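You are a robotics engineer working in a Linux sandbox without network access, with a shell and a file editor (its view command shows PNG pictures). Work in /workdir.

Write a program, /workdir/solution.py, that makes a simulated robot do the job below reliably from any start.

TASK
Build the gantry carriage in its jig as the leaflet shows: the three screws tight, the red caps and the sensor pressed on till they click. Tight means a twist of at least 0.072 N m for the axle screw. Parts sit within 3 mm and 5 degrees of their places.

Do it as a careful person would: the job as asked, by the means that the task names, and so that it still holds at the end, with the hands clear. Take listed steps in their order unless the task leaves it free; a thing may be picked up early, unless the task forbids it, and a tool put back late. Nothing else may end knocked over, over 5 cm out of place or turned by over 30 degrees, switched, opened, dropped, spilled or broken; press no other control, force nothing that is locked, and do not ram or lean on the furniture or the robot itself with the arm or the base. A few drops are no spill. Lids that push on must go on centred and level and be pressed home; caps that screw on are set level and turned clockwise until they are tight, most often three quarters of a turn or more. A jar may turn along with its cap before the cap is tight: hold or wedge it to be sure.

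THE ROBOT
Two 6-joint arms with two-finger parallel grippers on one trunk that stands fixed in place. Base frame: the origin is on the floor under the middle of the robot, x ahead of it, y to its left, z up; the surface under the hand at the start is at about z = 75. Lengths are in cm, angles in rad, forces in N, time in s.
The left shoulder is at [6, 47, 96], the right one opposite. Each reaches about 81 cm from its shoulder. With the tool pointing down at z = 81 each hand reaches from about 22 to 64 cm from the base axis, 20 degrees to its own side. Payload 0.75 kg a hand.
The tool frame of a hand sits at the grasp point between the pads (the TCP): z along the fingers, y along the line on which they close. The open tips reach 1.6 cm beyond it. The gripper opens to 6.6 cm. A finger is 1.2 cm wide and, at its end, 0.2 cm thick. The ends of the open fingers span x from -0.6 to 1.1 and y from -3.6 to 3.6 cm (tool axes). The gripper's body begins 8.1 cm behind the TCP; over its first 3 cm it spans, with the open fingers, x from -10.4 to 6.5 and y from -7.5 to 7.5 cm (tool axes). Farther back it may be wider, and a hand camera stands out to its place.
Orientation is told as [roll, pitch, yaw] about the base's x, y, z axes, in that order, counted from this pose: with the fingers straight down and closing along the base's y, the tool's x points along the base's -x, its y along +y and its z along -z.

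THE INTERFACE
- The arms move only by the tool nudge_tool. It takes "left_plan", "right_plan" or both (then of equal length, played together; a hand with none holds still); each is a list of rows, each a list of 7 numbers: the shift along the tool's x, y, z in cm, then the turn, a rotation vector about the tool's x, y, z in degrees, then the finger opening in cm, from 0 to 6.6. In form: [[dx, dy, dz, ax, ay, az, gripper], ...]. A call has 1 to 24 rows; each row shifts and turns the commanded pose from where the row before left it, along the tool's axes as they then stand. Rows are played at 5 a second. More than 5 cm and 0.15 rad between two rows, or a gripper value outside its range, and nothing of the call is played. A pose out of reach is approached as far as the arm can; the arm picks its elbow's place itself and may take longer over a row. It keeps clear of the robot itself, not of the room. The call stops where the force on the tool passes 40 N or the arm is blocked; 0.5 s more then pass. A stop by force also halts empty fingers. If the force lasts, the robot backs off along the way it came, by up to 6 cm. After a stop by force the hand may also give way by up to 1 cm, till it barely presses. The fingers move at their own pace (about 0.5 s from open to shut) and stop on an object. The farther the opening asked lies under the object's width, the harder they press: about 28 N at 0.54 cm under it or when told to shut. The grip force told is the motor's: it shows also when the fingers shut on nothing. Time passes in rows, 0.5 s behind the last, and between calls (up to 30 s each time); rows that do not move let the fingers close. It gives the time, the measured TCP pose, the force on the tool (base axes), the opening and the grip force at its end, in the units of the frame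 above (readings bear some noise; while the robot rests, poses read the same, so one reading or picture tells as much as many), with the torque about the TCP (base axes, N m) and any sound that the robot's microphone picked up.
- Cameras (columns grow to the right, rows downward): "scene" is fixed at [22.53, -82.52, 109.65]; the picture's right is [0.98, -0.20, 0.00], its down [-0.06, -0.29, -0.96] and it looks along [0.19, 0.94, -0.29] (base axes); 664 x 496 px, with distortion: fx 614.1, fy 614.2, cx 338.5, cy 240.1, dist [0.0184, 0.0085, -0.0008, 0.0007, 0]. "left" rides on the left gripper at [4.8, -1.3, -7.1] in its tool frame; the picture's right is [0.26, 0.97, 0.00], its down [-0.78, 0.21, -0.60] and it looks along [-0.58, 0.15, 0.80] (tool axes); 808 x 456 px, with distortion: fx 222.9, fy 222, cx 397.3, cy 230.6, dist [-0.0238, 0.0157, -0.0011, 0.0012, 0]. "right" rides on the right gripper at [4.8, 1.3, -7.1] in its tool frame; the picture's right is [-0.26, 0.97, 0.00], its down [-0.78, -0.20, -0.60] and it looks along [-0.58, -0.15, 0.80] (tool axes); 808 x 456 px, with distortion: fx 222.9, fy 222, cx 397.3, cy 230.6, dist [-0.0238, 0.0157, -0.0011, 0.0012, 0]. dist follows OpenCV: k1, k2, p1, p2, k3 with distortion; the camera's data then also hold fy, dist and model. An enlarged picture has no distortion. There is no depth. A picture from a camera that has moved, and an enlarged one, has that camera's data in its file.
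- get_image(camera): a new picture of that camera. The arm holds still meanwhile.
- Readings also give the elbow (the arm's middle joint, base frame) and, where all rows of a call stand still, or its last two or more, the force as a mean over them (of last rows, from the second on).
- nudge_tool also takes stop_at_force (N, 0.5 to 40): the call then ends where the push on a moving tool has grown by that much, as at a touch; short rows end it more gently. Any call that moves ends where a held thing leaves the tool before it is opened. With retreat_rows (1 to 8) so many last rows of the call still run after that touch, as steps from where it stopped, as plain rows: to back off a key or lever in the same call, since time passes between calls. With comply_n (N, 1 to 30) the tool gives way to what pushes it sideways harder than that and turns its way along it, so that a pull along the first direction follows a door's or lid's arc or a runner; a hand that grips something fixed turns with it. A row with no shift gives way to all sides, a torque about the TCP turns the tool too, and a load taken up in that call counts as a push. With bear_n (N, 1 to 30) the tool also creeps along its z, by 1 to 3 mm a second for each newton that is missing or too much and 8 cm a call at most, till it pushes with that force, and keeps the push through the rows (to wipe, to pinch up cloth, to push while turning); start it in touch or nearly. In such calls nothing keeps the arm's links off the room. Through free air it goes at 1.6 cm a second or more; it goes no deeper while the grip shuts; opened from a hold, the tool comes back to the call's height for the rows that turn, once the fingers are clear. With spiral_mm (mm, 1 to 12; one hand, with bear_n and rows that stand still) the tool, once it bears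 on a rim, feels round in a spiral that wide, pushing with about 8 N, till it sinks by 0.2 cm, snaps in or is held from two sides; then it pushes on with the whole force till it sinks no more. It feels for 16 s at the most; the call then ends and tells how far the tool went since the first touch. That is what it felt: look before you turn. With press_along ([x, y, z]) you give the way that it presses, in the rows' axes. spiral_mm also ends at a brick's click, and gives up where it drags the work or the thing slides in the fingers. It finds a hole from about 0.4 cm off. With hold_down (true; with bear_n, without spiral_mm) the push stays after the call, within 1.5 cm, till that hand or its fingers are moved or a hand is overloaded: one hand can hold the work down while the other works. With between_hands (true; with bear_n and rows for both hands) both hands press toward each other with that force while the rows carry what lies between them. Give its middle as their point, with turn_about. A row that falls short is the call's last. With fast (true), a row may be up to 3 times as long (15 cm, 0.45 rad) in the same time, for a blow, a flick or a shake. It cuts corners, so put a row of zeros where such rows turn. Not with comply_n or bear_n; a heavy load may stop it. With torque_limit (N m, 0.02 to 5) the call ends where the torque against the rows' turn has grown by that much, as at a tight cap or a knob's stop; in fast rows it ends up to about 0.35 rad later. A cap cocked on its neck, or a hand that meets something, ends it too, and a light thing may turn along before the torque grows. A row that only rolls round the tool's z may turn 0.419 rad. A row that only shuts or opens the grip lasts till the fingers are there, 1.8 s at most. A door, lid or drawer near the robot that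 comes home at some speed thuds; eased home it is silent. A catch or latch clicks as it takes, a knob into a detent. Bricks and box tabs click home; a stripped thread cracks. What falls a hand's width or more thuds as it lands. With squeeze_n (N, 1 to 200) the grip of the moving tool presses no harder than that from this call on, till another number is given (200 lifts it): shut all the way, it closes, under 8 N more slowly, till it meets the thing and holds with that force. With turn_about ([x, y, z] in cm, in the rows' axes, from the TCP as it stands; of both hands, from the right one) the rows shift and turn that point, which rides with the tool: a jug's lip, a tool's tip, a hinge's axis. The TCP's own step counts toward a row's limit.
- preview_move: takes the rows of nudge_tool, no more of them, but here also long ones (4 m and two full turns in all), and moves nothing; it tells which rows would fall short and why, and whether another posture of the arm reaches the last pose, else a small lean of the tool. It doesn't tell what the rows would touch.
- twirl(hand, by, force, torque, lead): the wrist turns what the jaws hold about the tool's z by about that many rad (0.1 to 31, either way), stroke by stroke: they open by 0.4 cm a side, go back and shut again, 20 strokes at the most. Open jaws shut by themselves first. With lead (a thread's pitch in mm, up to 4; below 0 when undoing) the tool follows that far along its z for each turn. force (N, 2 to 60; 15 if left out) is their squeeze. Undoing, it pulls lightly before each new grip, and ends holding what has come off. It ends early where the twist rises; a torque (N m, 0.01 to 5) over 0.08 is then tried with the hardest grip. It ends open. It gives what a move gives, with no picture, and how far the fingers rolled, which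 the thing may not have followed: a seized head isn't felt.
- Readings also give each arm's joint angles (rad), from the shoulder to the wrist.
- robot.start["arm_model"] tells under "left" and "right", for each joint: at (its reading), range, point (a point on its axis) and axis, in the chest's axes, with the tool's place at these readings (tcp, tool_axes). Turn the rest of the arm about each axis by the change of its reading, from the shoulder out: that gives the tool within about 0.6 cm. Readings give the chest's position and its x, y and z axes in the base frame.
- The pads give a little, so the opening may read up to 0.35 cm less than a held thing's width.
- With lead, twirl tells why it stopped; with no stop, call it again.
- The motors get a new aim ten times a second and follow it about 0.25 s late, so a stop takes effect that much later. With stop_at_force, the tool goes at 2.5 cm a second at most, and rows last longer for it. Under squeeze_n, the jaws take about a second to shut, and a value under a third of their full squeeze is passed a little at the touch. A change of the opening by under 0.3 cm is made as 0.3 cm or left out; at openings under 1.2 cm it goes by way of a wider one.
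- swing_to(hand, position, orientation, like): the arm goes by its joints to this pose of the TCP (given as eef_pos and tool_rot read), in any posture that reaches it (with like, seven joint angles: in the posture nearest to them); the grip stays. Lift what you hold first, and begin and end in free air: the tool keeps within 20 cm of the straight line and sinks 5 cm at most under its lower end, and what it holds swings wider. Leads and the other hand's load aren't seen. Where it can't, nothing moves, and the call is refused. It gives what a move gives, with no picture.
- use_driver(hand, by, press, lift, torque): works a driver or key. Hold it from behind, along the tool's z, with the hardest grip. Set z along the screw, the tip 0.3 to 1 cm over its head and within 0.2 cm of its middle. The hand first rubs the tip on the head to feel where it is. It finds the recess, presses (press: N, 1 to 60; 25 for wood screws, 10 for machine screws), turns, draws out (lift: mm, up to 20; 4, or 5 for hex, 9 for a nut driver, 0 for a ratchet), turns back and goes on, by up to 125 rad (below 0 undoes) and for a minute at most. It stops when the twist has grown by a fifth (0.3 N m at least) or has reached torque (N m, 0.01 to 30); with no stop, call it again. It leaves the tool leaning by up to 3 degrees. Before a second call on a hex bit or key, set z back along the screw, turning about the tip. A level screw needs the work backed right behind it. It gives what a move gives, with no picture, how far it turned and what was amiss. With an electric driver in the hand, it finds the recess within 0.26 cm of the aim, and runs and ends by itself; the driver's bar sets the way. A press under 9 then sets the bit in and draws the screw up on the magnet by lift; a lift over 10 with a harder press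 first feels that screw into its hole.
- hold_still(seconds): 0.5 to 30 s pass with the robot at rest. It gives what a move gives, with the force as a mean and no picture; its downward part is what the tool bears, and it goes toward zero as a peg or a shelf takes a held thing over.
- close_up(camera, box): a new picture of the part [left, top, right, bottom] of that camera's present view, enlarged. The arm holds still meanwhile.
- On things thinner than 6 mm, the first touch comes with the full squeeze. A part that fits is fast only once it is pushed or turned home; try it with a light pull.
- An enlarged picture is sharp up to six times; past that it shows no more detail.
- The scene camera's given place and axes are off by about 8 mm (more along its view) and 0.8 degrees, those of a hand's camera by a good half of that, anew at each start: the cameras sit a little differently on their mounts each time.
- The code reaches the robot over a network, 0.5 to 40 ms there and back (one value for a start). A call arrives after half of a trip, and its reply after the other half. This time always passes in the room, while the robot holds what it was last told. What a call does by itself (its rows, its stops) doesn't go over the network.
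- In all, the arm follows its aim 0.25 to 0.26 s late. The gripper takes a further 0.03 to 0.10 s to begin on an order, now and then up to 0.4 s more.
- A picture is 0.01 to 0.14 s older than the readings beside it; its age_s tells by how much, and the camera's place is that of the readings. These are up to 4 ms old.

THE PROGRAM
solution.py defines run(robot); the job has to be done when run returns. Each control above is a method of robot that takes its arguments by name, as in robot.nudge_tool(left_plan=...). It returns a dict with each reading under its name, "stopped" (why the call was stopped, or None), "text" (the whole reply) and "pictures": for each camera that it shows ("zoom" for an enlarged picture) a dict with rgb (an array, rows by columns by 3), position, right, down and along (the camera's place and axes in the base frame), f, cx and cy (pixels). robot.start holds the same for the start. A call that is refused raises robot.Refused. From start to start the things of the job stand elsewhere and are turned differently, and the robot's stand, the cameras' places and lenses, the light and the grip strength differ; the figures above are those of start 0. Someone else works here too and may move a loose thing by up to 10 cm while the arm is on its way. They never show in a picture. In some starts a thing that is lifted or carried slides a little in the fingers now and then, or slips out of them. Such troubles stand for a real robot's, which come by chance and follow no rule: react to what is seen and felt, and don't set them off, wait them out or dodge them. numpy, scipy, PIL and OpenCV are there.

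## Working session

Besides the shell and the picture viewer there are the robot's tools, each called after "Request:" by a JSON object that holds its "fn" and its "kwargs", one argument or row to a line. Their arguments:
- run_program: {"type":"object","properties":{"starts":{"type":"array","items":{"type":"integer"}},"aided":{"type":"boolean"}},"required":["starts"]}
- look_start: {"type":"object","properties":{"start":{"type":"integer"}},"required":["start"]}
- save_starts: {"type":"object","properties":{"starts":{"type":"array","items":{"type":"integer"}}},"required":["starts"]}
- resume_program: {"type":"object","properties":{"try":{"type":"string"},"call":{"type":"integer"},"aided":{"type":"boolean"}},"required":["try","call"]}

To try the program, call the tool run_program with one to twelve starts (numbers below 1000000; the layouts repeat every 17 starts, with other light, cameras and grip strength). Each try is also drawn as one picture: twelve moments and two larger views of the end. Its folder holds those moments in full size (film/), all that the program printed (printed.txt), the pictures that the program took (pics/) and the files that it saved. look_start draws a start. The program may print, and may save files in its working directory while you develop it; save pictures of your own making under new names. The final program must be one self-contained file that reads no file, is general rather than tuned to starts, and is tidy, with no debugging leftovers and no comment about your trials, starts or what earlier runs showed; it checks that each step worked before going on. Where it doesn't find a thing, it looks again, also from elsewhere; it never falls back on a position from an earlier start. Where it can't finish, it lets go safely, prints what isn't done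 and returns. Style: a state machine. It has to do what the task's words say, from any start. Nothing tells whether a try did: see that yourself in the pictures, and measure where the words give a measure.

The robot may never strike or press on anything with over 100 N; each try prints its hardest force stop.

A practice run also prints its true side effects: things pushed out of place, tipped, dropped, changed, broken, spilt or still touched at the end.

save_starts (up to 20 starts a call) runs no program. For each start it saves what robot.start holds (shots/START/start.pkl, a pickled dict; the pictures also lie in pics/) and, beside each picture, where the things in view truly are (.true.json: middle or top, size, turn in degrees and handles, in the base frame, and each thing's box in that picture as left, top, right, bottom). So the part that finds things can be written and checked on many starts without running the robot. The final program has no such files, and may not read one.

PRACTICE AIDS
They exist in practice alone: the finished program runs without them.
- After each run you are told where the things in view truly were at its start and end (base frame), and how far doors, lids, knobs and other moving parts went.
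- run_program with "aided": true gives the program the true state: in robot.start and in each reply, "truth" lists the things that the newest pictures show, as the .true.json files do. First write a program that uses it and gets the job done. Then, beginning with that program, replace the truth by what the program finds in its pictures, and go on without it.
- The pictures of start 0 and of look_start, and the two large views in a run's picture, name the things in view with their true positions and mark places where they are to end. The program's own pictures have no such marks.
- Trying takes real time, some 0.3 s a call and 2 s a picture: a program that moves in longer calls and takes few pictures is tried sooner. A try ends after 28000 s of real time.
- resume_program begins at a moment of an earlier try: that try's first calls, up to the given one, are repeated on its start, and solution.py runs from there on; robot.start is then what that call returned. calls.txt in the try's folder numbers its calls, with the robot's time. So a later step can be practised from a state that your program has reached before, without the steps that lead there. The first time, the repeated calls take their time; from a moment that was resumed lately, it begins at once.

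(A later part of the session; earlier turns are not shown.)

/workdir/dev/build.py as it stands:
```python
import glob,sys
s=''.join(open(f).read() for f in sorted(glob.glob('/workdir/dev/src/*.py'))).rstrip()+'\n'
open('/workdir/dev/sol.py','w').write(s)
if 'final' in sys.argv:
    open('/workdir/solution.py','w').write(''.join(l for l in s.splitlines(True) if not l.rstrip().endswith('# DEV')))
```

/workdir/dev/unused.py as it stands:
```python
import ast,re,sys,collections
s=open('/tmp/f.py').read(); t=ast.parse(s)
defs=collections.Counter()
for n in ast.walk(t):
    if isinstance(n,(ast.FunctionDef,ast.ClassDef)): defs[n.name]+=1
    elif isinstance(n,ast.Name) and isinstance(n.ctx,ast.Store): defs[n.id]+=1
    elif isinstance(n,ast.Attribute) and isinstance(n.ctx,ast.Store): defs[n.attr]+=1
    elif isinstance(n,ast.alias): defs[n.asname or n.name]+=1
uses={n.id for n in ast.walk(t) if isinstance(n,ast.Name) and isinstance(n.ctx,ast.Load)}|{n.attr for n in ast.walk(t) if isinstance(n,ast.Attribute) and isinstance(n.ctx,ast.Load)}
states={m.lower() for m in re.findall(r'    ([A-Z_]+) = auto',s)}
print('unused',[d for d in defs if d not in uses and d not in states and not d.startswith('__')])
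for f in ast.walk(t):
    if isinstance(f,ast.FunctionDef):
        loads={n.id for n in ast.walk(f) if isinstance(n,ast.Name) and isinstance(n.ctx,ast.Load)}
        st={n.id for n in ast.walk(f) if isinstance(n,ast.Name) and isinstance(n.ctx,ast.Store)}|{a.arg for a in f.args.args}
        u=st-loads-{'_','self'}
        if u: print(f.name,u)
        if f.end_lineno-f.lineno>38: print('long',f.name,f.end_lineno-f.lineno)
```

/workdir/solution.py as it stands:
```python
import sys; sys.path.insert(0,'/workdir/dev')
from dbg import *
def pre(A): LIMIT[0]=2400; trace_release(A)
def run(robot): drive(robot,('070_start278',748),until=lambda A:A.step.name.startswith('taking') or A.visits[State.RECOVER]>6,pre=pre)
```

```bash
cd /workdir; grep -v "pic #\|  way" runs/078_start278/log.txt | head -70 | cut -c1-160
```

```text
RECOVER call 748 t 0 w 0 
SET_DOWN call 749 t 868.4 w 2 
      step [ 2.45 -0.95  0.59] [ 0.45 -0.64 -0.14] 0 [-4.1  3.2  3.2]
      step [ 2.28 -0.84  4.56] [ 0.38 -0.72 -0.1 ] 5 [-4.8  4.3  3.3]
      step [0.78 0.37 4.01] [ 0.72 -0.11 -0.1 ] 5 [ 1.4 -0.1  2.3]
      step [ 0.74 -0.05  3.8 ] [ 0.82 -0.03  0.02] 5 [ 1.7 -0.4  1.9]
    before opening 0.78 [ 1.4 -0.6 -1. ] [-0.02, -0.06, -0.05]
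    after opening 1.8 [ 1.18 -0.57 -1.3 ] moved [-0.1 -0.1  0.1]
NEXT_STEP call 758 t 879.2 w 12 
PLAN call 758 t 879.2 w 12 axle screw in the front post
    move left axle screw RELAY  10.0 [28.79 22.43 75.23] [36.45 10.29 75.23] tilts [17, 17]
APPROACH call 758 t 879.2 w 14 
    edges 0.59 [ 1.15 -1.36 -6.61]
    located 0.98 [ 1.05 -7.12  0.  ]
      step [-0.15 -1.63  1.41] [ 0.02 -0.23  0.03] None [-2.5  4.4  2.8]
    edges 0.61 [ 0.38 -0.55 -2.67]
    located 0.98 [ 0.38 -0.34 -2.67]
PICK call 765 t 885.7 w 20 
      step [ 0.36 -1.56  0.73] [ 0.   -0.23 -0.36] None [-2.1  3.9  2.4]
      step [-0.25 -0.78 -0.16] [ 0.08 -0.32 -0.17] None [-2.1  2.1 -2.5]
      step [ 0.13 -0.27  2.  ] [ 0.21 -0.51  0.16] 5 [-0.8  0.4  2.5]
      step [-0.07  0.4  -0.31] [ 0.37 -0.4   0.03] 5 [ 1.5 -1.6 13.5]
      step [-0.17  0.4  -2.5 ] [ 0.37 -0.4   0.03] 5 [-1.2 -0.7 16.5]
    felt -0.15 [-0.17  0.4   1.53]
      step [ 0.97 -1.11  0.96] [-0.06 -0.55  0.  ] 0 [-2.   2.4 -2.6]
      step [-1.49  0.86 -1.27] [0.47 0.11 0.  ] 0 [ 4.4 -3.8 -3. ]
      step [ 0.56 -0.27 -0.22] [ 0.45 -0.11 -0.19] 0 [-1.3  0.9  2.4]
      step [ 1.58 -1.37 -0.97] [ 0.23 -0.35  0.07] 1.0001403192091902 [0.5 0.2 9.5]
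    before opening 1.8 [0.5 0.2 9.5] [0.15, 0.23, 0.05]
    after opening 0.81 [-0.65 -1.2  11.25] moved [-2.04 -1.43 -0.11]
    gripped 0.81 [3.62 0.06 1.12]
    held 0.91 [-0.4   0.81 -0.62] [-0.03  0.35 -2.98]
SET_DOWN call 778 t 895.7 w 29 
      step [ 2.12 -0.79  0.88] [-0.19 -0.04  0.21] 0 [-5.   3.8  2.2]
      step [ 1.33 -2.76  7.8 ] [-0.82  0.25  0.11] 5 [-3.2  3.2  2.7]
      step [ 1.15 -2.14  0.24] [-0.7   0.23  0.1 ] 5 [-2.1  2.9 11.7]
      step [ 1.09 -2.11 -2.38] [-0.59  0.21  0.07] 5 [-6.4  7.5 15.9]
    before opening 0.81 [ 3.3 -3.8  0.2] [0.12, 0.05, -0.04]
    after opening 1.74 [ 3.22 -1.71  1.65] moved [0.24 1.5  0.37]
NEXT_STEP call 787 t 906.3 w 38 
PLAN call 787 t 906.3 w 38 axle screw in the front post
    move left axle screw FIT  3.5 [36.57 10.59 75.23] [41.1  -4.09 79.51] tilts [33, 45]
APPROACH call 787 t 906.3 w 38 
    edges 0.82 [ 3.1   0.46 -2.64]
    located 0.95 [ 2.14  0.61 -2.64]
      step [ 0.66 -2.44  0.41] [-0.3   0.01 -0.08] None [-2.   5.4  1.8]
      step [0.12 0.62 0.41] [0.44 0.08 0.21] None [ 2.  -3.  -1.8]
    edges 0.88 [ 0.65  0.38 -0.47]
    located 0.92 [-0.35 -0.14 -0.47]
PICK call 795 t 913.4 w 45 
      step [ 1.43 -0.46  1.59] [0.17 0.2  0.47] None [-3.2  3.1  3.3]
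      step [-1.41  0.55 -1.18] [ 0.19  0.78 -0.18] None [-2.   3.9 -1. ]
      step [-0.1   0.38 -0.45] [-0.08  0.34  0.22] None [-1.5  2.1  0. ]
      step [ 0.64 -1.13  3.2 ] [-0.39  0.21 -0.12] 5 [-1.7  3.2  8.5]
      step [ 0.55 -0.65 -2.32] [-0.37  0.62 -0.1 ] 5 [-6.5  8.5 19.8]
    felt -0.04 [ 0.55 -0.65  0.43]
      step [ 0.87 -0.14  1.37] [-0.05  0.21 -0.02] 0 [-1.4  0.2 -1.8]
      step [ 0.84  0.2  -0.96] [-0.06  0.03  0.14] 1.0001485196201703 [-2.4  2.9  3.7]
    before opening 1.8 [-2.4  2.9  3.7] [0.21, -0.04, 0.01]
    after opening 0.81 [-2.95  1.97  5.31] moved [ 0.55  0.23 -0.06]
    gripped 0.81 [-1.03 -0.19  0.13]
    held 0.94 [ 0.23 -0.19 -0.28] [-0.91 -0.1   2.15]
FIT call 806 t 921.8 w 52 
    held 0.96 [ 0.11 -0.05 -0.13] [-2.4   0.09  2.48]
    unmoved 0.94
    support 0.95 [-1.82  2.09 -0.94] [0.09 0.42 0.35]
      step [ 0.2  -0.01  0.34] [-0.29 -0.34 -0.25] None [-1.2  3.9  1.5]
      wobble [ 1.26 -0.37  0.67] [ 0.41 -0.13  0.38] [ 2.  -2.6  0.3]
    lowest -0.09
      wobble [ 0.11  0.91 -0.63] [ 0.06  0.1  -0.14] [-5.1 10.8  4.3]
```

```bash
cd /workdir; cp -r dev/src dev/src_bak_078; python3 dev/build.py final; python3 dev/unused.py 2>&1 | tail -5; awk 'length>120' solution.py | head; grep -n "DEV\|open(\|SCENE" solution.py | head; wc -l solution.py; cp solution.py dev/final_079.py; python3 -c "import solution"
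```

```text
unused ['run', '_']
2382 solution.py
```

Request:
{"fn": "run_program", "kwargs": {
  "starts": [282,283,284,285,286,287,288,289,290,291,292,293]
}}

```text
start 282: the program ran to its end; ended at 1050 s after 927 calls; force stops 0; side effects: none; picture: runs/079_start282/film.png
truly, at the start (base frame, cm): round spacer middle [30.5, -19.4, 75.5], turned -173.0 degrees; round spacer middle [46.3, -20.9, 75.5], turned 128.0 degrees; hexagon spacer middle [53.6, -2.8, 75.5], turned -168.0 degrees; round spacer middle [23.5, -12.6, 75.5], turned -91.0 degrees; round spacer middle [28.0, -9.8, 75.5], turned -39.0 degrees; hexagon spacer middle [27.3, 25.7, 75.5], turned 47.0 degrees; guide wheel middle [41.2, 2.1, 75.5], turned -31.0 degrees; guide wheel middle [51.0, 4.7, 75.5], turned 80.0 degrees; guide wheel middle [41.5, 17.6, 75.5], turned -72.0 degrees; tool plate middle [29.6, 9.9, 76.6], turned -99.0 degrees; belt idler middle [25.1, -19.6, 75.7], turned 82.0 degrees; belt idler middle [58.1, -33.0, 75.7], turned -154.0 degrees; axle screw middle [32.1, -9.8, 75.7], turned -164.0 degrees; axle screw middle [56.2, -10.6, 75.3], turned 131.0 degrees; axle screw middle [41.3, -41.4, 75.3], turned -37.0 degrees; idler cap middle [37.3, -30.8, 75.5], turned -15.0 degrees
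truly, at the end (base frame, cm): round spacer middle [43.1, -5.0, 79.0], turned -129.0 degrees; round spacer middle [43.1, -5.0, 76.9], turned 66.0 degrees; hexagon spacer middle [35.9, -9.2, 76.9], turned -150.0 degrees; guide wheel middle [43.1, -5.0, 77.9], turned 0.0 degrees; guide wheel middle [43.1, -13.4, 77.9], turned -10.0 degrees; guide wheel middle [35.9, -9.2, 77.9], turned 73.0 degrees; tool plate middle [39.5, -9.2, 81.0], turned -90.0 degrees; belt idler middle [37.5, -13.1, 81.1], turned 99.0 degrees; belt idler middle [37.5, -5.5, 81.1], turned 26.0 degrees; axle screw middle [35.9, -9.2, 79.8], turned 20.0 degrees; axle screw middle [43.1, -5.0, 79.8], turned -65.0 degrees; axle screw middle [43.1, -13.4, 79.8], turned 127.0 degrees; idler cap middle [37.5, -5.4, 82.4], turned 72.0 degrees; idler cap middle [37.5, -13.0, 82.4], turned 79.0 degrees; home sensor middle [43.3, -9.2, 81.3], turned 90.0 degrees; cross screwdriver middle [51.5, -38.3, 85.1], turned -90.0 degrees
The carriage is built.

start 283: the program ran to its end; ended at 939 s after 854 calls; force stops 0; side effects: none; picture: runs/079_start283/film.png
truly, at the start (base frame, cm): round spacer middle [48.5, 20.6, 75.5], turned -98.0 degrees; round spacer middle [31.5, 11.1, 75.5], turned 97.0 degrees; hexagon spacer middle [55.9, 14.4, 75.5], turned -160.0 degrees; round spacer middle [41.9, 21.1, 75.5], turned 133.0 degrees; round spacer middle [31.0, 26.3, 75.5], turned -126.0 degrees; hexagon spacer middle [60.4, 2.0, 75.5], turned -87.0 degrees; guide wheel middle [33.1, 3.8, 75.5], turned -153.0 degrees; guide wheel middle [55.8, 25.6, 75.5], turned -108.0 degrees; guide wheel middle [51.6, 32.8, 75.5], turned 112.0 degrees; tool plate middle [36.8, 39.7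, 76.6], turned -137.0 degrees; belt idler middle [42.0, 27.4, 75.7], turned 82.0 degrees; belt idler middle [56.1, -0.7, 75.7], turned 68.0 degrees; axle screw middle [32.3, -1.8, 75.3], turned 171.0 degrees; axle screw middle [37.9, -18.9, 75.3], turned -163.0 degrees; axle screw middle [29.7, -9.2, 75.3], turned 130.0 degrees; idler cap middle [54.5, 20.8, 75.5], turned -17.0 degrees
truly, at the end (base frame, cm): round spacer middle [48.1, 10.0, 76.9], turned -138.0 degrees; hexagon spacer middle [40.9, 5.8, 76.9], turned -150.0 degrees; round spacer middle [48.1, 1.6, 76.9], turned 11.0 degrees; guide wheel middle [48.1, 1.6, 77.9], turned -52.0 degrees; guide wheel middle [40.9, 5.8, 77.9], turned -131.0 degrees; guide wheel middle [48.1, 10.0, 77.9], turned -14.0 degrees; tool plate middle [44.5, 5.8, 81.0], turned -90.0 degrees; belt idler middle [42.5, 9.6, 81.1], turned 29.0 degrees; belt idler middle [42.5, 2.0, 81.1], turned 86.0 degrees; axle screw middle [48.1, 1.6, 79.8], turned 145.0 degrees; axle screw middle [48.1, 10.0, 79.8], turned 117.0 degrees; axle screw middle [40.9, 5.8, 79.8], turned 51.0 degrees; idler cap middle [42.5, 9.6, 82.4], turned -76.0 degrees; idler cap middle [42.5, 2.0, 82.4], turned -88.0 degrees; home sensor middle [48.3, 5.8, 81.3], turned 90.0 degrees; cross screwdriver middle [56.5, -23.3, 85.1], turned -90.0 degrees
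The carriage is built.

start 284: the program ran to its end; ended at 1301 s after 1154 calls; force stops 0; side effects: none; picture: runs/079_start284/film.png
truly, at the start (base frame, cm): round spacer middle [45.6, 31.6, 75.5], turned -162.0 degrees; round spacer middle [25.9, 2.5, 75.5], turned -40.0 degrees; hexagon spacer middle [52.6, 16.5, 75.5], turned -66.0 degrees; round spacer middle [39.1, 28.6, 75.5], turned -146.0 degrees; round spacer middle [47.9, -16.2, 75.5], turned 180.0 degrees; hexagon spacer middle [43.1, 25.1, 75.5], turned 66.0 degrees; guide wheel middle [52.5, -3.1, 75.5], turned -168.0 degrees; guide wheel middle [56.2, 3.1, 75.5], turned 18.0 degrees; guide wheel middle [39.3, 10.0, 75.5], turned -24.0 degrees; tool plate middle [27.5, 14.7, 76.6], turned -89.0 degrees; belt idler middle [33.4, -32.2, 75.7], turned 136.0 degrees; belt idler middle [27.5, -18.3, 75.7], turned -113.0 degrees; axle screw middle [35.0, -19.4, 75.3], turned -147.0 degrees; axle screw middle [52.5, -8.3, 75.3], turned 90.0 degrees; axle screw middle [48.5, -11.7, 75.3], turned 88.0 degrees; idler cap middle [56.7, -13.8, 75.5], turned -101.0 degrees
truly, at the end (base frame, cm): round spacer middle [43.1, 0.0, 76.9], turned -58.0 degrees; round spacer middle [43.1, 0.0, 79.0], turned -31.0 degrees; hexagon spacer middle [35.9, -4.2, 76.9], turned -150.0 degrees; guide wheel middle [43.1, -8.4, 77.9], turned 92.0 degrees; guide wheel middle [35.9, -4.2, 77.9], turned 62.0 degrees; guide wheel middle [43.1, 0.0, 77.9], turned -179.0 degrees; tool plate middle [39.5, -4.2, 81.0], turned -90.0 degrees; belt idler middle [37.5, -0.4, 81.1], turned 50.0 degrees; belt idler middle [37.5, -8.0, 81.1], turned -85.0 degrees; axle screw middle [43.1, 0.0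, 79.8], turned -69.0 degrees; axle screw middle [35.9, -4.2, 79.8], turned 5.0 degrees; axle screw middle [43.1, -8.4, 79.8], turned 111.0 degrees; idler cap middle [37.5, -8.0, 82.4], turned 76.0 degrees; idler cap middle [37.5, -0.4, 82.4], turned 27.0 degrees; home sensor middle [43.3, -4.2, 81.3], turned 90.0 degrees; cross screwdriver middle [51.5, -33.3, 85.1], turned -90.0 degrees
axle screw in the rear right post: the fingertips are held up above the mat
The carriage is built.

start 285: the program ran to its end; ended at 1078 s after 902 calls; force stops 0; side effects: none; picture: runs/079_start285/film.png
truly, at the start (base frame, cm): round spacer middle [56.9, 13.2, 75.5], turned -167.0 degrees; round spacer middle [56.9, -2.5, 75.5], turned 107.0 degrees; hexagon spacer middle [66.0, 27.9, 75.5], turned 15.0 degrees; round spacer middle [37.2, 29.4, 75.5], turned 96.0 degrees; round spacer middle [31.4, 0.8, 75.5], turned 110.0 degrees; hexagon spacer middle [46.2, 24.0, 75.5], turned -152.0 degrees; guide wheel middle [45.2, 15.2, 75.5], turned -58.0 degrees; guide wheel middle [39.2, 35.4, 75.5], turned 108.0 degrees; guide wheel middle [58.6, 18.6, 75.5], turned -82.0 degrees; tool plate middle [31.7, 14.9, 76.6], turned -92.0 degrees; belt idler middle [54.9, -10.5, 75.7], turned 103.0 degrees; belt idler middle [45.4, -37.0, 75.7], turned 162.0 degrees; axle screw middle [52.1, -15.0, 75.3], turned 30.0 degrees; axle screw middle [55.8, 4.5, 75.3], turned -52.0 degrees; axle screw middle [29.3, -15.8, 75.3], turned 170.0 degrees; idler cap middle [40.6, -37.1, 75.5], turned -43.0 degrees
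truly, at the end (base frame, cm): round spacer middle [48.1, 0.0, 76.9], turned -126.0 degrees; hexagon spacer middle [40.9, -4.2, 76.9], turned -90.0 degrees; guide wheel middle [48.1, -8.4, 77.9], turned 24.0 degrees; guide wheel middle [48.1, 0.0, 77.9], turned -80.0 degrees; guide wheel middle [40.9, -4.2, 77.9], turned -34.0 degrees; tool plate middle [44.5, -4.2, 81.0], turned -90.0 degrees; belt idler middle [42.5, -8.0, 81.1], turned -163.0 degrees; belt idler middle [42.5, -0.4, 81.1], turned -5.0 degrees; axle screw middle [48.1, -8.4, 79.8], turned -115.0 degrees; axle screw middle [40.9, -4.2, 79.8], turned 9.0 degrees; axle screw middle [48.1, 0.0, 79.8], turned 111.0 degrees; idler cap middle [42.5, -0.4, 82.4], turned 164.0 degrees; idler cap middle [42.5, -8.0, 82.4], turned -14.0 degrees; home sensor middle [48.3, -4.2, 81.3], turned 90.0 degrees; cross screwdriver middle [56.5, -33.3, 85.1], turned -90.0 degrees; electric cross screwdriver middle [56.4, -24.7, 90.9], turned -90.0 degrees
The carriage is built.

start 286: the program ran to its end; ended at 1247 s after 1140 calls; force stops 0; side effects: none; picture: runs/079_start286/film.png
truly, at the start (base frame, cm): round spacer middle [31.7, -13.9, 75.5], turned 30.0 degrees; round spacer middle [48.6, -1.1, 75.5], turned -112.0 degrees; hexagon spacer middle [46.3, 18.2, 75.5], turned 47.0 degrees; round spacer middle [50.3, 19.2, 75.5], turned 103.0 degrees; round spacer middle [54.3, 10.5, 75.5], turned 167.0 degrees; hexagon spacer middle [22.7, 1.2, 75.5], turned 2.0 degrees; guide wheel middle [28.5, 5.9, 75.5], turned -80.0 degrees; guide wheel middle [39.8, 26.0, 75.5], turned -176.0 degrees; guide wheel middle [29.5, 34.2, 75.5], turned 67.0 degrees; tool plate middle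 [28.8, 21.3, 76.6], turned -101.0 degrees; belt idler middle [52.7, 5.5, 75.7], turned 11.0 degrees; belt idler middle [37.1, -19.5, 75.7], turned -152.0 degrees; axle screw middle [56.9, -1.6, 75.3], turned 74.0 degrees; axle screw middle [49.1, -9.0, 75.3], turned 126.0 degrees; axle screw middle [31.3, -25.8, 75.3], turned 101.0 degrees; idler cap middle [21.3, -32.1, 75.5], turned 138.0 degrees
truly, at the end (base frame, cm): round spacer middle [43.1, -3.5, 76.9], turned 156.0 degrees; hexagon spacer middle [35.9, 0.7, 76.9], turned -29.0 degrees; round spacer middle [43.1, 5.0, 76.9], turned 151.0 degrees; round spacer middle [43.1, 5.0, 79.0], turned -100.0 degrees; guide wheel middle [43.1, -3.4, 77.9], turned 134.0 degrees; guide wheel middle [43.1, 5.0, 77.9], turned -83.0 degrees; guide wheel middle [35.9, 0.7, 77.9], turned 146.0 degrees; tool plate middle [39.5, 0.7, 81.0], turned -90.0 degrees; belt idler middle [52.7, 5.5, 75.7], turned 11.0 degrees; belt idler middle [37.1, -19.5, 75.7], turned -152.0 degrees; axle screw middle [42.2, 4.6, 80.5], turned -50.0 degrees; axle screw middle [43.1, 5.0, 80.3], turned 87.0 degrees; axle screw middle [43.1, -3.5, 80.3], turned -110.0 degrees; idler cap middle [21.3, -32.1, 75.5], turned 138.0 degrees; idler cap middle [23.4, -22.4, 75.5], turned -108.0 degrees; home sensor middle [28.5, -7.9, 75.8], turned 153.0 degrees
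axle screw in the rear left post: the axle screw is not in its place
Not done: axle screw in the front post; taking the electric driver; tightening the rear left screw; tightening the rear right screw; tightening the front screw; putting the electric driver back; belt idler on the left pin; belt idler on the right pin; home sensor; idler cap on the left pin; idler cap on the right pin

start 287: the program ran to its end; ended at 989 s after 853 calls; force stops 0; side effects: none; picture: runs/079_start287/film.png
truly, at the start (base frame, cm): round spacer middle [46.3, 6.6, 75.5], turned 81.0 degrees; round spacer middle [38.2, -16.2, 75.5], turned -166.0 degrees; hexagon spacer middle [27.1, 0.6, 75.5], turned -81.0 degrees; round spacer middle [41.1, 10.7, 75.5], turned 105.0 degrees; round spacer middle [27.3, 5.0, 75.5], turned 139.0 degrees; hexagon spacer middle [46.3, 11.0, 75.5], turned 16.0 degrees; guide wheel middle [26.5, -10.8, 75.5], turned -28.0 degrees; guide wheel middle [36.3, 34.8, 75.5], turned -108.0 degrees; guide wheel middle [46.7, 32.7, 75.5], turned 67.0 degrees; tool plate middle [28.2, 17.9, 76.6], turned -86.0 degrees; belt idler middle [50.9, -6.7, 75.7], turned 110.0 degrees; belt idler middle [32.0, -27.7, 75.7], turned -143.0 degrees; axle screw middle [23.1, -18.7, 75.3], turned -54.0 degrees; axle screw middle [39.2, -35.6, 75.3], turned -56.0 degrees; axle screw middle [39.2, -40.9, 75.3], turned 1.0 degrees; idler cap middle [53.9, -15.3, 75.5], turned 111.0 degrees
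truly, at the end (base frame, cm): guide wheel middle [43.2, -8.4, 77.9], turned 57.0 degrees; guide wheel middle [35.9, -4.2, 77.9], turned -102.0 degrees; tool plate middle [39.6, -4.2, 81.0], turned -90.0 degrees; belt idler middle [37.6, -8.0, 81.1], turned -169.0 degrees; belt idler middle [37.6, -0.3, 81.1], turned 124.0 degrees; axle screw middle [35.9, -4.2, 79.8], turned 1.0 degrees; axle screw middle [43.1, -8.4, 79.8], turned 115.0 degrees; axle screw middle [43.1, 0.0, 79.8], turned 156.0 degrees; idler cap middle [37.6, -8.0, 82.4], turned 81.0 degrees; idler cap middle [37.6, -0.4, 82.4], turned -99.0 degrees; home sensor middle [43.4, -4.2, 81.3], turned 89.0 degrees; cross screwdriver middle [51.5, -33.3, 85.1], turned -90.0 degrees; electric cross screwdriver middle [51.4, -24.7, 90.9], turned -90.0 degrees; way bar (green end pushed in: it drives in; red: o middle [50.9, -24.8, 85.8], slid to 0.5 (shut -0.5, open 0.5); electric cross screwdriver shaft middle [51.5, -24.9, 80.5], turned to -7110.7 degrees (shut 0.0, open 360.0)
truly, parts that move: way bar (green end pushed in: it drives in; red: o slides from -5 (shut) to 5 (open) mm: 5 at the start, 5 to 5 on the way, 5 at the end; electric cross screwdriver shaft turns from 0 (shut) to 360 (open) degrees: -7110.7 at the start, -7110.7 to -7110.7 on the way, -7110.7 at the end
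The carriage is built.

start 288: the program ran to its end; ended at 1200 s after 1026 calls; force stops 0; side effects: none; picture: runs/079_start288/film.png
truly, at the start (base frame, cm): round spacer middle [47.5, 34.3, 75.5], turned -3.0 degrees; round spacer middle [41.5, 32.1, 75.5], turned -117.0 degrees; hexagon spacer middle [57.6, 23.7, 75.5], turned -85.0 degrees; round spacer middle [55.5, 32.9, 75.5], turned 65.0 degrees; round spacer middle [30.5, 36.2, 75.5], turned 46.0 degrees; hexagon spacer middle [53.2, 20.9, 75.5], turned -128.0 degrees; guide wheel middle [28.9, 13.8, 75.5], turned -173.0 degrees; guide wheel middle [57.5, 4.5, 75.5], turned -122.0 degrees; guide wheel middle [46.7, 18.4, 75.5], turned -160.0 degrees; tool plate middle [30.7, 24.7, 76.6], turned -91.0 degrees; belt idler middle [29.0, -31.0, 75.7], turned -83.0 degrees; belt idler middle [26.4, 3.2, 75.7], turned -70.0 degrees; axle screw middle [29.9, -10.5, 75.3], turned -41.0 degrees; axle screw middle [31.8, -18.2, 75.3], turned 83.0 degrees; axle screw middle [62.8, -3.7, 75.3], turned 88.0 degrees; idler cap middle [41.3, -26.8, 75.5], turned -132.0 degrees
truly, at the end (base frame, cm): round spacer middle [48.1, 10.0, 76.9], turned 120.0 degrees; round spacer middle [48.1, 1.5, 76.9], turned 11.0 degrees; round spacer middle [48.1, 10.0, 79.0], turned 140.0 degrees; hexagon spacer middle [40.9, 5.8, 76.9], turned -150.0 degrees; guide wheel middle [48.1, 10.0, 77.9], turned -38.0 degrees; guide wheel middle [40.9, 5.8, 77.9], turned 162.0 degrees; guide wheel middle [48.1, 1.5, 77.9], turned 86.0 degrees; tool plate middle [44.5, 5.8, 81.0], turned -90.0 degrees; belt idler middle [42.5, 2.0, 81.1], turned 146.0 degrees; belt idler middle [42.6, 9.6, 81.1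], turned 67.0 degrees; axle screw middle [40.9, 5.7, 79.8], turned 15.0 degrees; axle screw middle [48.1, 1.5, 79.8], turned 59.0 degrees; axle screw middle [48.1, 9.9, 79.8], turned -163.0 degrees; idler cap middle [42.5, 9.6, 82.4], turned 52.0 degrees; idler cap middle [42.5, 2.0, 82.4], turned -87.0 degrees; home sensor middle [48.3, 5.7, 81.3], turned 90.0 degrees
The carriage is built.

start 289: the program ran to its end; ended at 1117 s after 952 calls; force stops 0; side effects: none; picture: runs/079_start289/film.png
truly, at the start (base frame, cm): round spacer middle [55.0, -5.9, 75.5], turned -25.0 degrees; round spacer middle [23.6, 1.4, 75.5], turned 62.0 degrees; hexagon spacer middle [45.6, 23.0, 75.5], turned 127.0 degrees; round spacer middle [52.0, 10.8, 75.5], turned 9.0 degrees; round spacer middle [37.6, 21.7, 75.5], turned -128.0 degrees; hexagon spacer middle [37.7, 13.6, 75.5], turned -111.0 degrees; guide wheel middle [56.5, -0.2, 75.5], turned 72.0 degrees; guide wheel middle [54.6, 32.6, 75.5], turned 161.0 degrees; guide wheel middle [34.5, 42.1, 75.5], turned 52.0 degrees; tool plate middle [28.4, 22.1, 76.6], turned -91.0 degrees; belt idler middle [32.5, -26.4, 75.7], turned -123.0 degrees; belt idler middle [36.9, -11.9, 75.7], turned 161.0 degrees; axle screw middle [49.8, -12.3, 75.3], turned -17.0 degrees; axle screw middle [31.9, -10.8, 75.3], turned 104.0 degrees; axle screw middle [27.5, -23.9, 75.3], turned -41.0 degrees; idler cap middle [46.5, 16.9, 75.5], turned 5.0 degrees
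truly, at the end (base frame, cm): round spacer middle [43.0, -3.4, 76.9], turned -18.0 degrees; hexagon spacer middle [35.9, 0.8, 76.9], turned -30.0 degrees; guide wheel middle [35.9, 0.9, 77.9], turned -1.0 degrees; guide wheel middle [43.1, -3.4, 77.9], turned 84.0 degrees; tool plate middle [39.5, 0.8, 81.0], turned -90.0 degrees; belt idler middle [37.5, 4.7, 81.1], turned 116.0 degrees; belt idler middle [37.4, -2.9, 81.1], turned -4.0 degrees; axle screw middle [35.9, 0.8, 79.8], turned 45.0 degrees; axle screw middle [43.1, 5.0, 79.8], turned -54.0 degrees; axle screw middle [43.1, -3.4, 79.8], turned 115.0 degrees; idler cap middle [37.5, 4.6, 82.4], turned 165.0 degrees; idler cap middle [37.4, -3.0, 82.4], turned -48.0 degrees; home sensor middle [43.3, 0.8, 81.3], turned 90.0 degrees; cross screwdriver middle [51.5, -28.3, 85.1], turned -90.0 degrees; electric cross screwdriver middle [51.7, -20.0, 90.9], turned -90.0 degrees; way bar (green end pushed in: it drives in; red: o middle [51.1, -20.0, 85.9], slid to 0.5 (shut -0.5, open 0.5)
truly, parts that move: way bar (green end pushed in: it drives in; red: o slides from -5 (shut) to 5 (open) mm: 5 at the start, 5 to 5 on the way, 5 at the end
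The carriage is built.

start 290: the program ran to its end; ended at 964 s after 853 calls; force stops 0; side effects: none; picture: runs/079_start290/film.png
truly, at the start (base frame, cm): round spacer middle [56.6, -11.3, 75.5], turned -157.0 degrees; round spacer middle [48.6, 5.7, 75.5], turned -23.0 degrees; hexagon spacer middle [26.3, 7.6, 75.5], turned -156.0 degrees; round spacer middle [44.8, 8.5, 75.5], turned -116.0 degrees; round spacer middle [57.2, 21.8, 75.5], turned 110.0 degrees; hexagon spacer middle [23.3, 32.0, 75.5], turned 80.0 degrees; guide wheel middle [43.5, 17.9, 75.5], turned 2.0 degrees; guide wheel middle [47.1, 34.0, 75.5], turned 137.0 degrees; guide wheel middle [46.7, 26.5, 75.5], turned 69.0 degrees; tool plate middle [28.1, 19.3, 76.6], turned 100.0 degrees; belt idler middle [50.4, -6.6, 75.7], turned 178.0 degrees; belt idler middle [36.7, -23.1, 75.7], turned 5.0 degrees; axle screw middle [24.9, -8.2, 75.3], turned 51.0 degrees; axle screw middle [35.3, -27.6, 75.3], turned -51.0 degrees; axle screw middle [22.2, -25.2, 75.3], turned -165.0 degrees; idler cap middle [32.5, -31.6, 75.5], turned -165.0 degrees
truly, at the end (base frame, cm): hexagon spacer middle [35.9, -4.3, 76.9], turned 28.0 degrees; round spacer middle [43.1, 0.0, 76.9], turned 129.0 degrees; guide wheel middle [35.9, -4.3, 77.9], turned -177.0 degrees; guide wheel middle [43.1, -8.5, 77.9], turned -94.0 degrees; guide wheel middle [43.1, -0.1, 77.9], turned -169.0 degrees; tool plate middle [39.5, -4.2, 81.0], turned -90.0 degrees; belt idler middle [37.5, -8.0, 81.1], turned 66.0 degrees; belt idler middle [37.5, -0.4, 81.1], turned -96.0 degrees; axle screw middle [43.1, -8.4, 79.8], turned 156.0 degrees; axle screw middle [43.1, 0.0, 79.8],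 turned 115.0 degrees; axle screw middle [35.9, -4.2, 79.8], turned -87.0 degrees; idler cap middle [37.5, -0.4, 82.4], turned -17.0 degrees; idler cap middle [37.5, -8.0, 82.4], turned 118.0 degrees; home sensor middle [43.3, -4.2, 81.3], turned 90.0 degrees; cross screwdriver middle [51.5, -33.3, 85.1], turned -90.0 degrees; electric cross screwdriver middle [51.3, -24.7, 90.9], turned -90.0 degrees
The carriage is built.

start 291: the program ran to its end; ended at 1238 s after 1096 calls; force stops 0; side effects: none; picture: runs/079_start291/film.png
truly, at the start (base frame, cm): round spacer middle [55.0, -9.8, 75.5], turned -167.0 degrees; round spacer middle [36.2, 18.0, 75.5], turned -166.0 degrees; hexagon spacer middle [56.2, 35.3, 75.5], turned -36.0 degrees; round spacer middle [23.7, 3.4, 75.5], turned 50.0 degrees; round spacer middle [31.9, 33.6, 75.5], turned -17.0 degrees; hexagon spacer middle [37.5, 13.9, 75.5], turned -122.0 degrees; guide wheel middle [39.7, 34.4, 75.5], turned -7.0 degrees; guide wheel middle [49.7, 6.4, 75.5], turned -130.0 degrees; guide wheel middle [46.5, 40.2, 75.5], turned -69.0 degrees; tool plate middle [25.4, 20.8, 76.6], turned -90.0 degrees; belt idler middle [22.4, -1.6, 75.7], turned -159.0 degrees; belt idler middle [29.6, 2.6, 75.7], turned -78.0 degrees; axle screw middle [51.9, -1.2, 75.3], turned 75.0 degrees; axle screw middle [31.7, -13.7, 75.3], turned 178.0 degrees; axle screw middle [26.0, -4.1, 75.3], turned 149.0 degrees; idler cap middle [59.1, -3.3, 75.5], turned -58.0 degrees
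truly, at the end (base frame, cm): round spacer middle [43.0, -3.4, 76.9], turned -20.0 degrees; hexagon spacer middle [35.9, 0.8, 76.9], turned 31.0 degrees; guide wheel middle [43.1, -3.5, 77.9], turned -134.0 degrees; guide wheel middle [35.9, 0.8, 77.9], turned 96.0 degrees; guide wheel middle [43.1, 4.9, 77.9], turned 2.0 degrees; tool plate middle [39.5, 0.8, 81.0], turned -90.0 degrees; belt idler middle [37.5, 4.6, 81.1], turned -102.0 degrees; belt idler middle [37.4, -3.0, 81.1], turned -24.0 degrees; axle screw middle [35.9, 0.8, 79.8], turned 117.0 degrees; axle screw middle [43.1, -3.4, 79.8], turned 123.0 degrees; axle screw middle [43.1, 5.0, 79.8], turned 125.0 degrees; idler cap middle [37.5, -3.0, 82.4], turned -78.0 degrees; idler cap middle [37.5, 4.6, 82.4], turned -30.0 degrees; home sensor middle [43.3, 0.8, 81.3], turned 90.0 degrees; cross screwdriver middle [51.5, -28.3, 85.1], turned -90.0 degrees; electric cross screwdriver middle [51.3, -20.2, 90.9], turned -90.0 degrees
guide wheel on the rear left post: the guide wheel does not sit between the fingers
The carriage is built.

start 292: the program ran to its end; ended at 1103 s after 950 calls; force stops 0; side effects: none; picture: runs/079_start292/film.png
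truly, at the start (base frame, cm): round spacer middle [41.9, -12.4, 75.5], turned -148.0 degrees; round spacer middle [50.8, 17.1, 75.5], turned 27.0 degrees; hexagon spacer middle [63.4, 15.4, 75.5], turned -120.0 degrees; round spacer middle [55.9, -5.3, 75.5], turned -27.0 degrees; round spacer middle [36.8, 34.9, 75.5], turned -85.0 degrees; hexagon spacer middle [61.6, 26.4, 75.5], turned 136.0 degrees; guide wheel middle [61.3, -7.4, 75.5], turned -99.0 degrees; guide wheel middle [60.2, 34.3, 75.5], turned 3.0 degrees; guide wheel middle [60.3, 10.2, 75.5], turned 166.0 degrees; tool plate middle [40.2, 25.1, 76.6], turned -176.0 degrees; belt idler middle [35.2, -27.6, 75.7], turned 113.0 degrees; belt idler middle [60.7, 2.8, 75.7], turned -113.0 degrees; axle screw middle [31.1, 8.4, 75.3], turned -103.0 degrees; axle screw middle [37.1, -13.0, 75.3], turned -38.0 degrees; axle screw middle [42.2, -17.0, 75.3], turned 132.0 degrees; idler cap middle [51.0, -10.2, 75.5], turned 49.0 degrees
truly, at the end (base frame, cm): round spacer middle [48.1, 1.6, 76.9], turned -54.0 degrees; round spacer middle [48.1, 1.6, 79.0], turned -21.0 degrees; hexagon spacer middle [40.9, 5.8, 76.9], turned -30.0 degrees; guide wheel middle [40.9, 5.8, 77.9], turned 177.0 degrees; guide wheel middle [48.1, 1.6, 77.9], turned 131.0 degrees; tool plate middle [44.5, 5.8, 81.0], turned -90.0 degrees; belt idler middle [42.5, 2.0, 81.1], turned -28.0 degrees; belt idler middle [42.5, 9.6, 81.1], turned -148.0 degrees; axle screw middle [48.1, 10.0, 79.8], turned -86.0 degrees; axle screw middle [48.1, 1.6, 79.8], turned 131.0 degrees; axle screw middle [40.9, 5.8, 79.8], turned 47.0 degrees; idler cap middle [42.5, 2.0, 82.4], turned 111.0 degrees; idler cap middle [42.5, 9.6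, 82.4], turned 22.0 degrees; home sensor middle [48.3, 5.8, 81.3], turned 90.0 degrees; cross screwdriver middle [56.5, -23.3, 85.1], turned -90.0 degrees; electric cross screwdriver middle [56.7, -14.7, 90.9], turned -90.0 degrees
The carriage is built.

start 293: the program ran to its end; ended at 1028 s after 888 calls; force stops 0; side effects: none; picture: runs/079_start293/film.png
truly, at the start (base frame, cm): round spacer middle [56.0, 21.5, 75.5], turned 177.0 degrees; round spacer middle [58.3, 42.2, 75.5], turned -107.0 degrees; hexagon spacer middle [44.5, 22.0, 75.5], turned -97.0 degrees; round spacer middle [44.5, -6.2, 75.5], turned 132.0 degrees; round spacer middle [57.3, -3.7, 75.5], turned 3.0 degrees; hexagon spacer middle [60.5, 15.5, 75.5], turned 151.0 degrees; guide wheel middle [48.6, 36.4, 75.5], turned 68.0 degrees; guide wheel middle [58.5, 8.7, 75.5], turned -23.0 degrees; guide wheel middle [35.9, 42.3, 75.5], turned 124.0 degrees; tool plate middle [32.4, 27.2, 76.6], turned -111.0 degrees; belt idler middle [31.7, 12.9, 75.7], turned -14.0 degrees; belt idler middle [28.4, -4.6, 75.7], turned -25.0 degrees; axle screw middle [53.8, -6.3, 75.3], turned -5.0 degrees; axle screw middle [43.2, -24.9, 75.3], turned 144.0 degrees; axle screw middle [45.2, -5.0, 75.4], turned -166.0 degrees; idler cap middle [57.6, 0.9, 75.5], turned 9.0 degrees
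truly, at the end (base frame, cm): round spacer middle [48.1, 1.6, 76.9], turned -158.0 degrees; round spacer middle [48.1, 10.0, 76.9], turned -84.0 degrees; hexagon spacer middle [40.9, 5.8, 76.9], turned 150.0 degrees; round spacer middle [48.1, 10.0, 79.0], turned 27.0 degrees; guide wheel middle [48.1, 1.6, 77.9], turned -179.0 degrees; guide wheel middle [40.9, 5.8, 77.9], turned -102.0 degrees; guide wheel middle [48.1, 10.0, 77.9], turned -16.0 degrees; tool plate middle [44.5, 5.8, 81.0], turned -90.0 degrees; belt idler middle [42.6, 9.6, 81.1], turned 122.0 degrees; belt idler middle [42.5, 2.0, 81.1], turned 82.0 degrees; axle screw middle [40.9, 5.8, 79.8], turned 93.0 degrees; axle screw middle [48.1, 9.9, 79.8], turned 114.0 degrees; axle screw middle [48.1, 1.5, 79.8], turned 126.0 degrees; idler cap middle [42.5, 9.6, 82.4], turned 173.0 degrees; idler cap middle [42.5, 2.0, 82.4], turned 10.0 degrees; home sensor middle [48.3, 5.8, 81.3], turned 90.0 degrees
The carriage is built.
```

```bash
cd /workdir; cat runs/079_start286/printed.txt | cut -c1-200; wc -l runs/079_start286/calls.txt; ls runs/079_start286 | head; ls runs/079_start286/pics | wc -l; ls runs/079_start286/pics | tail -4; grep -n "close_up\|get_image" runs/079_start286/calls.txt | wc -l
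```

```text
axle screw in the rear left post: the axle screw is not in its place
Not done: axle screw in the front post; taking the electric driver; tightening the rear left screw; tightening the rear right screw; tightening the front screw; putting the electric driver back; belt 
1140 runs/079_start286/calls.txt
calls.txt
film
film.png
pics
printed.txt
solution.py
746
997_zoom.json
997_zoom.png
998_zoom.json
998_zoom.png
370
```

View /workdir/runs/079_start286/film.png

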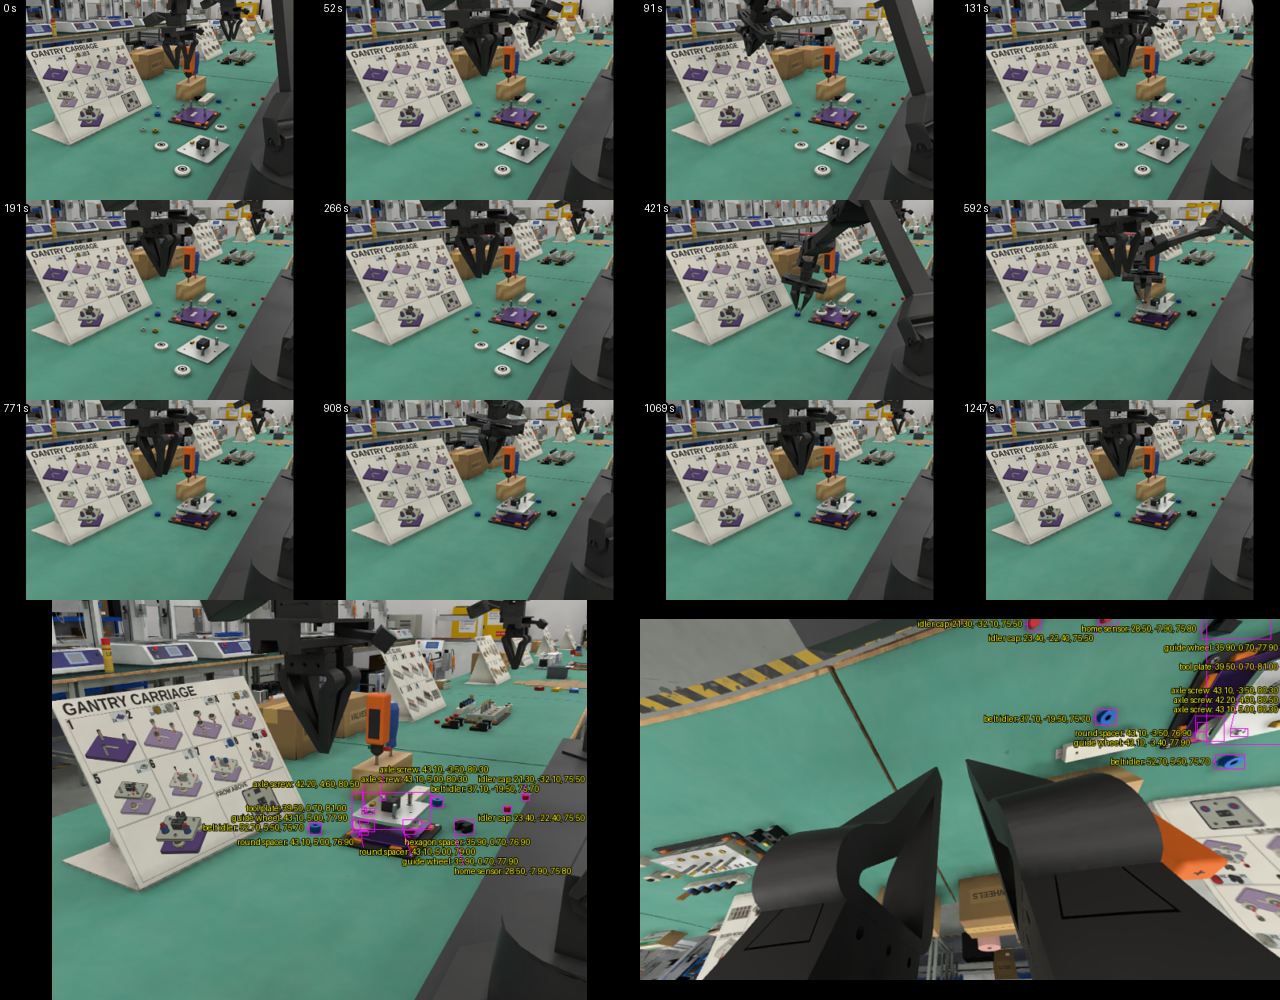

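```bash
cd /workdir; awk '$2>570 && $2<665' runs/079_start286/calls.txt | awk '{printf "%s:%s:%s  ", $1,$2,$4}' | fold -w 200; echo; ls runs/079_start286/film
```

```text
469:572.1:nudge_tool  470:574.6:nudge_tool  471:575.4:nudge_tool  472:575.4:get_image  473:575.4:close_up  474:576.7:nudge_tool  475:577.5:nudge_tool  476:577.5:close_up  477:578.5:nudge_tool  478:579
.2:nudge_tool  479:579.9:nudge_tool  480:580.8:nudge_tool  481:581.5:nudge_tool  482:582.3:nudge_tool  483:583.0:nudge_tool  484:583.9:nudge_tool  485:585.2:nudge_tool  486:585.9:nudge_tool  487:585.9
:close_up  488:591.0:nudge_tool  489:591.7:nudge_tool  490:591.7:close_up  491:592.3:get_image  492:593.1:nudge_tool  493:593.8:nudge_tool  494:596.7:nudge_tool  495:599.7:nudge_tool  496:600.4:nudge_
tool  497:601.1:nudge_tool  498:602.6:nudge_tool  499:603.9:nudge_tool  500:604.6:nudge_tool  501:604.6:get_image  502:604.7:close_up  503:609.2:nudge_tool  504:610.0:nudge_tool  505:610.6:nudge_tool 
 506:610.6:get_image  507:610.7:close_up  508:614.5:nudge_tool  509:615.1:nudge_tool  510:615.9:nudge_tool  511:615.9:get_image  512:616.0:close_up  513:621.5:nudge_tool  514:622.8:nudge_tool  515:623
.5:nudge_tool  516:624.2:nudge_tool  517:624.2:get_image  518:624.3:close_up  519:625.8:nudge_tool  520:626.5:swing_to  521:627.8:nudge_tool  522:628.5:nudge_tool  523:628.5:get_image  524:633.8:nudge
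_tool  525:634.5:nudge_tool  526:634.5:get_image  527:634.6:close_up  528:635.6:nudge_tool  529:636.3:nudge_tool  530:636.3:close_up  531:637.2:nudge_tool  532:637.9:nudge_tool  533:638.6:nudge_tool  
534:639.3:nudge_tool  535:640.0:nudge_tool  536:640.7:nudge_tool  537:641.6:nudge_tool  538:642.9:nudge_tool  539:643.6:nudge_tool  540:643.6:close_up  541:649.9:nudge_tool  542:650.8:nudge_tool  543:
651.5:nudge_tool  544:652.6:nudge_tool  545:653.3:nudge_tool  546:654.0:nudge_tool  547:654.7:nudge_tool  548:655.4:nudge_tool  549:656.1:nudge_tool  550:657.0:nudge_tool  551:658.4:nudge_tool  552:66
2.5:nudge_tool  553:663.2:nudge_tool  
00_0s.png
01_52s.png
02_91s.png
03_131s.png
04_191s.png
05_266s.png
06_421s.png
07_592s.png
08_771s.png
09_908s.png
10_1069s.png
11_1247s.png
```

```bash
cd /workdir; python3 - <<'E'
import cv2,numpy as np,glob
ims=[]
for n in (487,490,491,501,502,507):
    f=glob.glob(f'runs/079_start286/pics/{n}_*.png')[0]; im=cv2.resize(cv2.imread(f),(640,361)); cv2.putText(im,str(n),(5,25),0,0.8,(0,255,255),2); ims.append(im)
cv2.imwrite('v/a.png',np.vstack([np.hstack(ims[:3]),np.hstack(ims[3:])]))
E
```

```text
Traceback (most recent call last):
  File "<stdin>", line 4, in <module>
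IndexError: list index out of range
```

View /workdir/v/a.png

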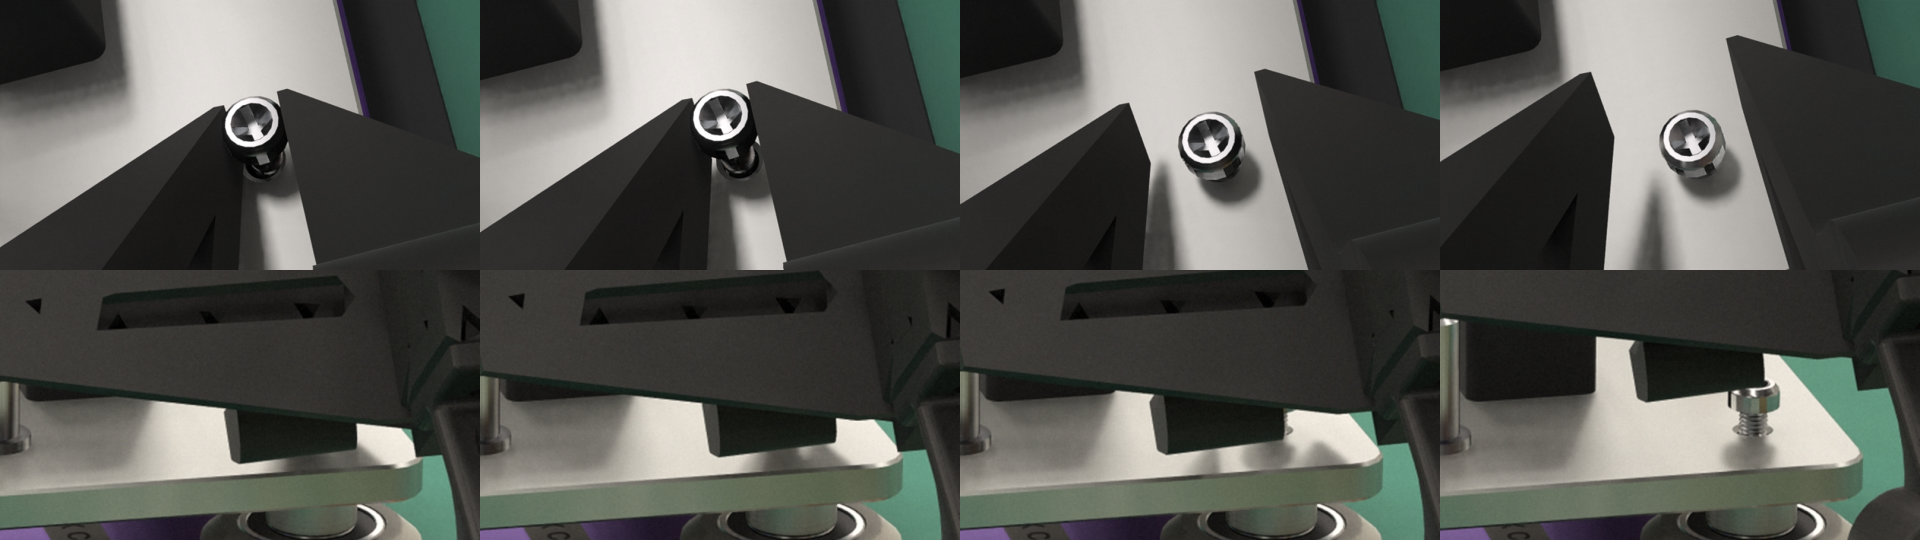

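```bash
cd /workdir; ls runs/079_start286/pics | grep png | sort -n | awk -F_ '$1>470 && $1<560' | tr '\n' ' '; head -c 500 runs/079_start286/pics/$(ls runs/079_start286/pics | grep json | sort -n | awk -F_ '$1>480' | head -1)
```

```text
472_left.png 473_zoom.png 480_zoom.png 484_zoom.png 492_left.png 498_right.png 499_zoom.png 500_right.png 503_right.png 504_zoom.png 505_right.png 509_right.png 510_zoom.png 511_right.png 515_right.png 516_zoom.png 519_zoom.png 530_zoom.png 534_zoom.png 535_right.png 545_right.png 546_zoom.png 550_right.png 551_zoom.png 555_right.png 556_zoom.png {"position": [41.04, -1.58, 91.19], "right": [-0.9581, -0.2769, 0.0728], "down": [-0.2274, 0.8905, 0.3941], "along": [-0.1739, 0.361, -0.9162], "f": 263.1, "cx": 372.2, "cy": 274.0, "age_s": 0.029}
```

```bash
cd /workdir; python3 - <<'E'
import cv2,numpy as np,glob
ims=[]
for n in (530,534,535,545,546,551):
    f=glob.glob(f'runs/079_start286/pics/{n}_*.png')[0]; im=cv2.resize(cv2.imread(f),(640,361)); cv2.putText(im,str(n),(5,25),0,0.8,(0,255,255),2); ims.append(im)
cv2.imwrite('v/b.png',np.vstack([np.hstack(ims[:3]),np.hstack(ims[3:])]))
E
```

```text
(no output)
```

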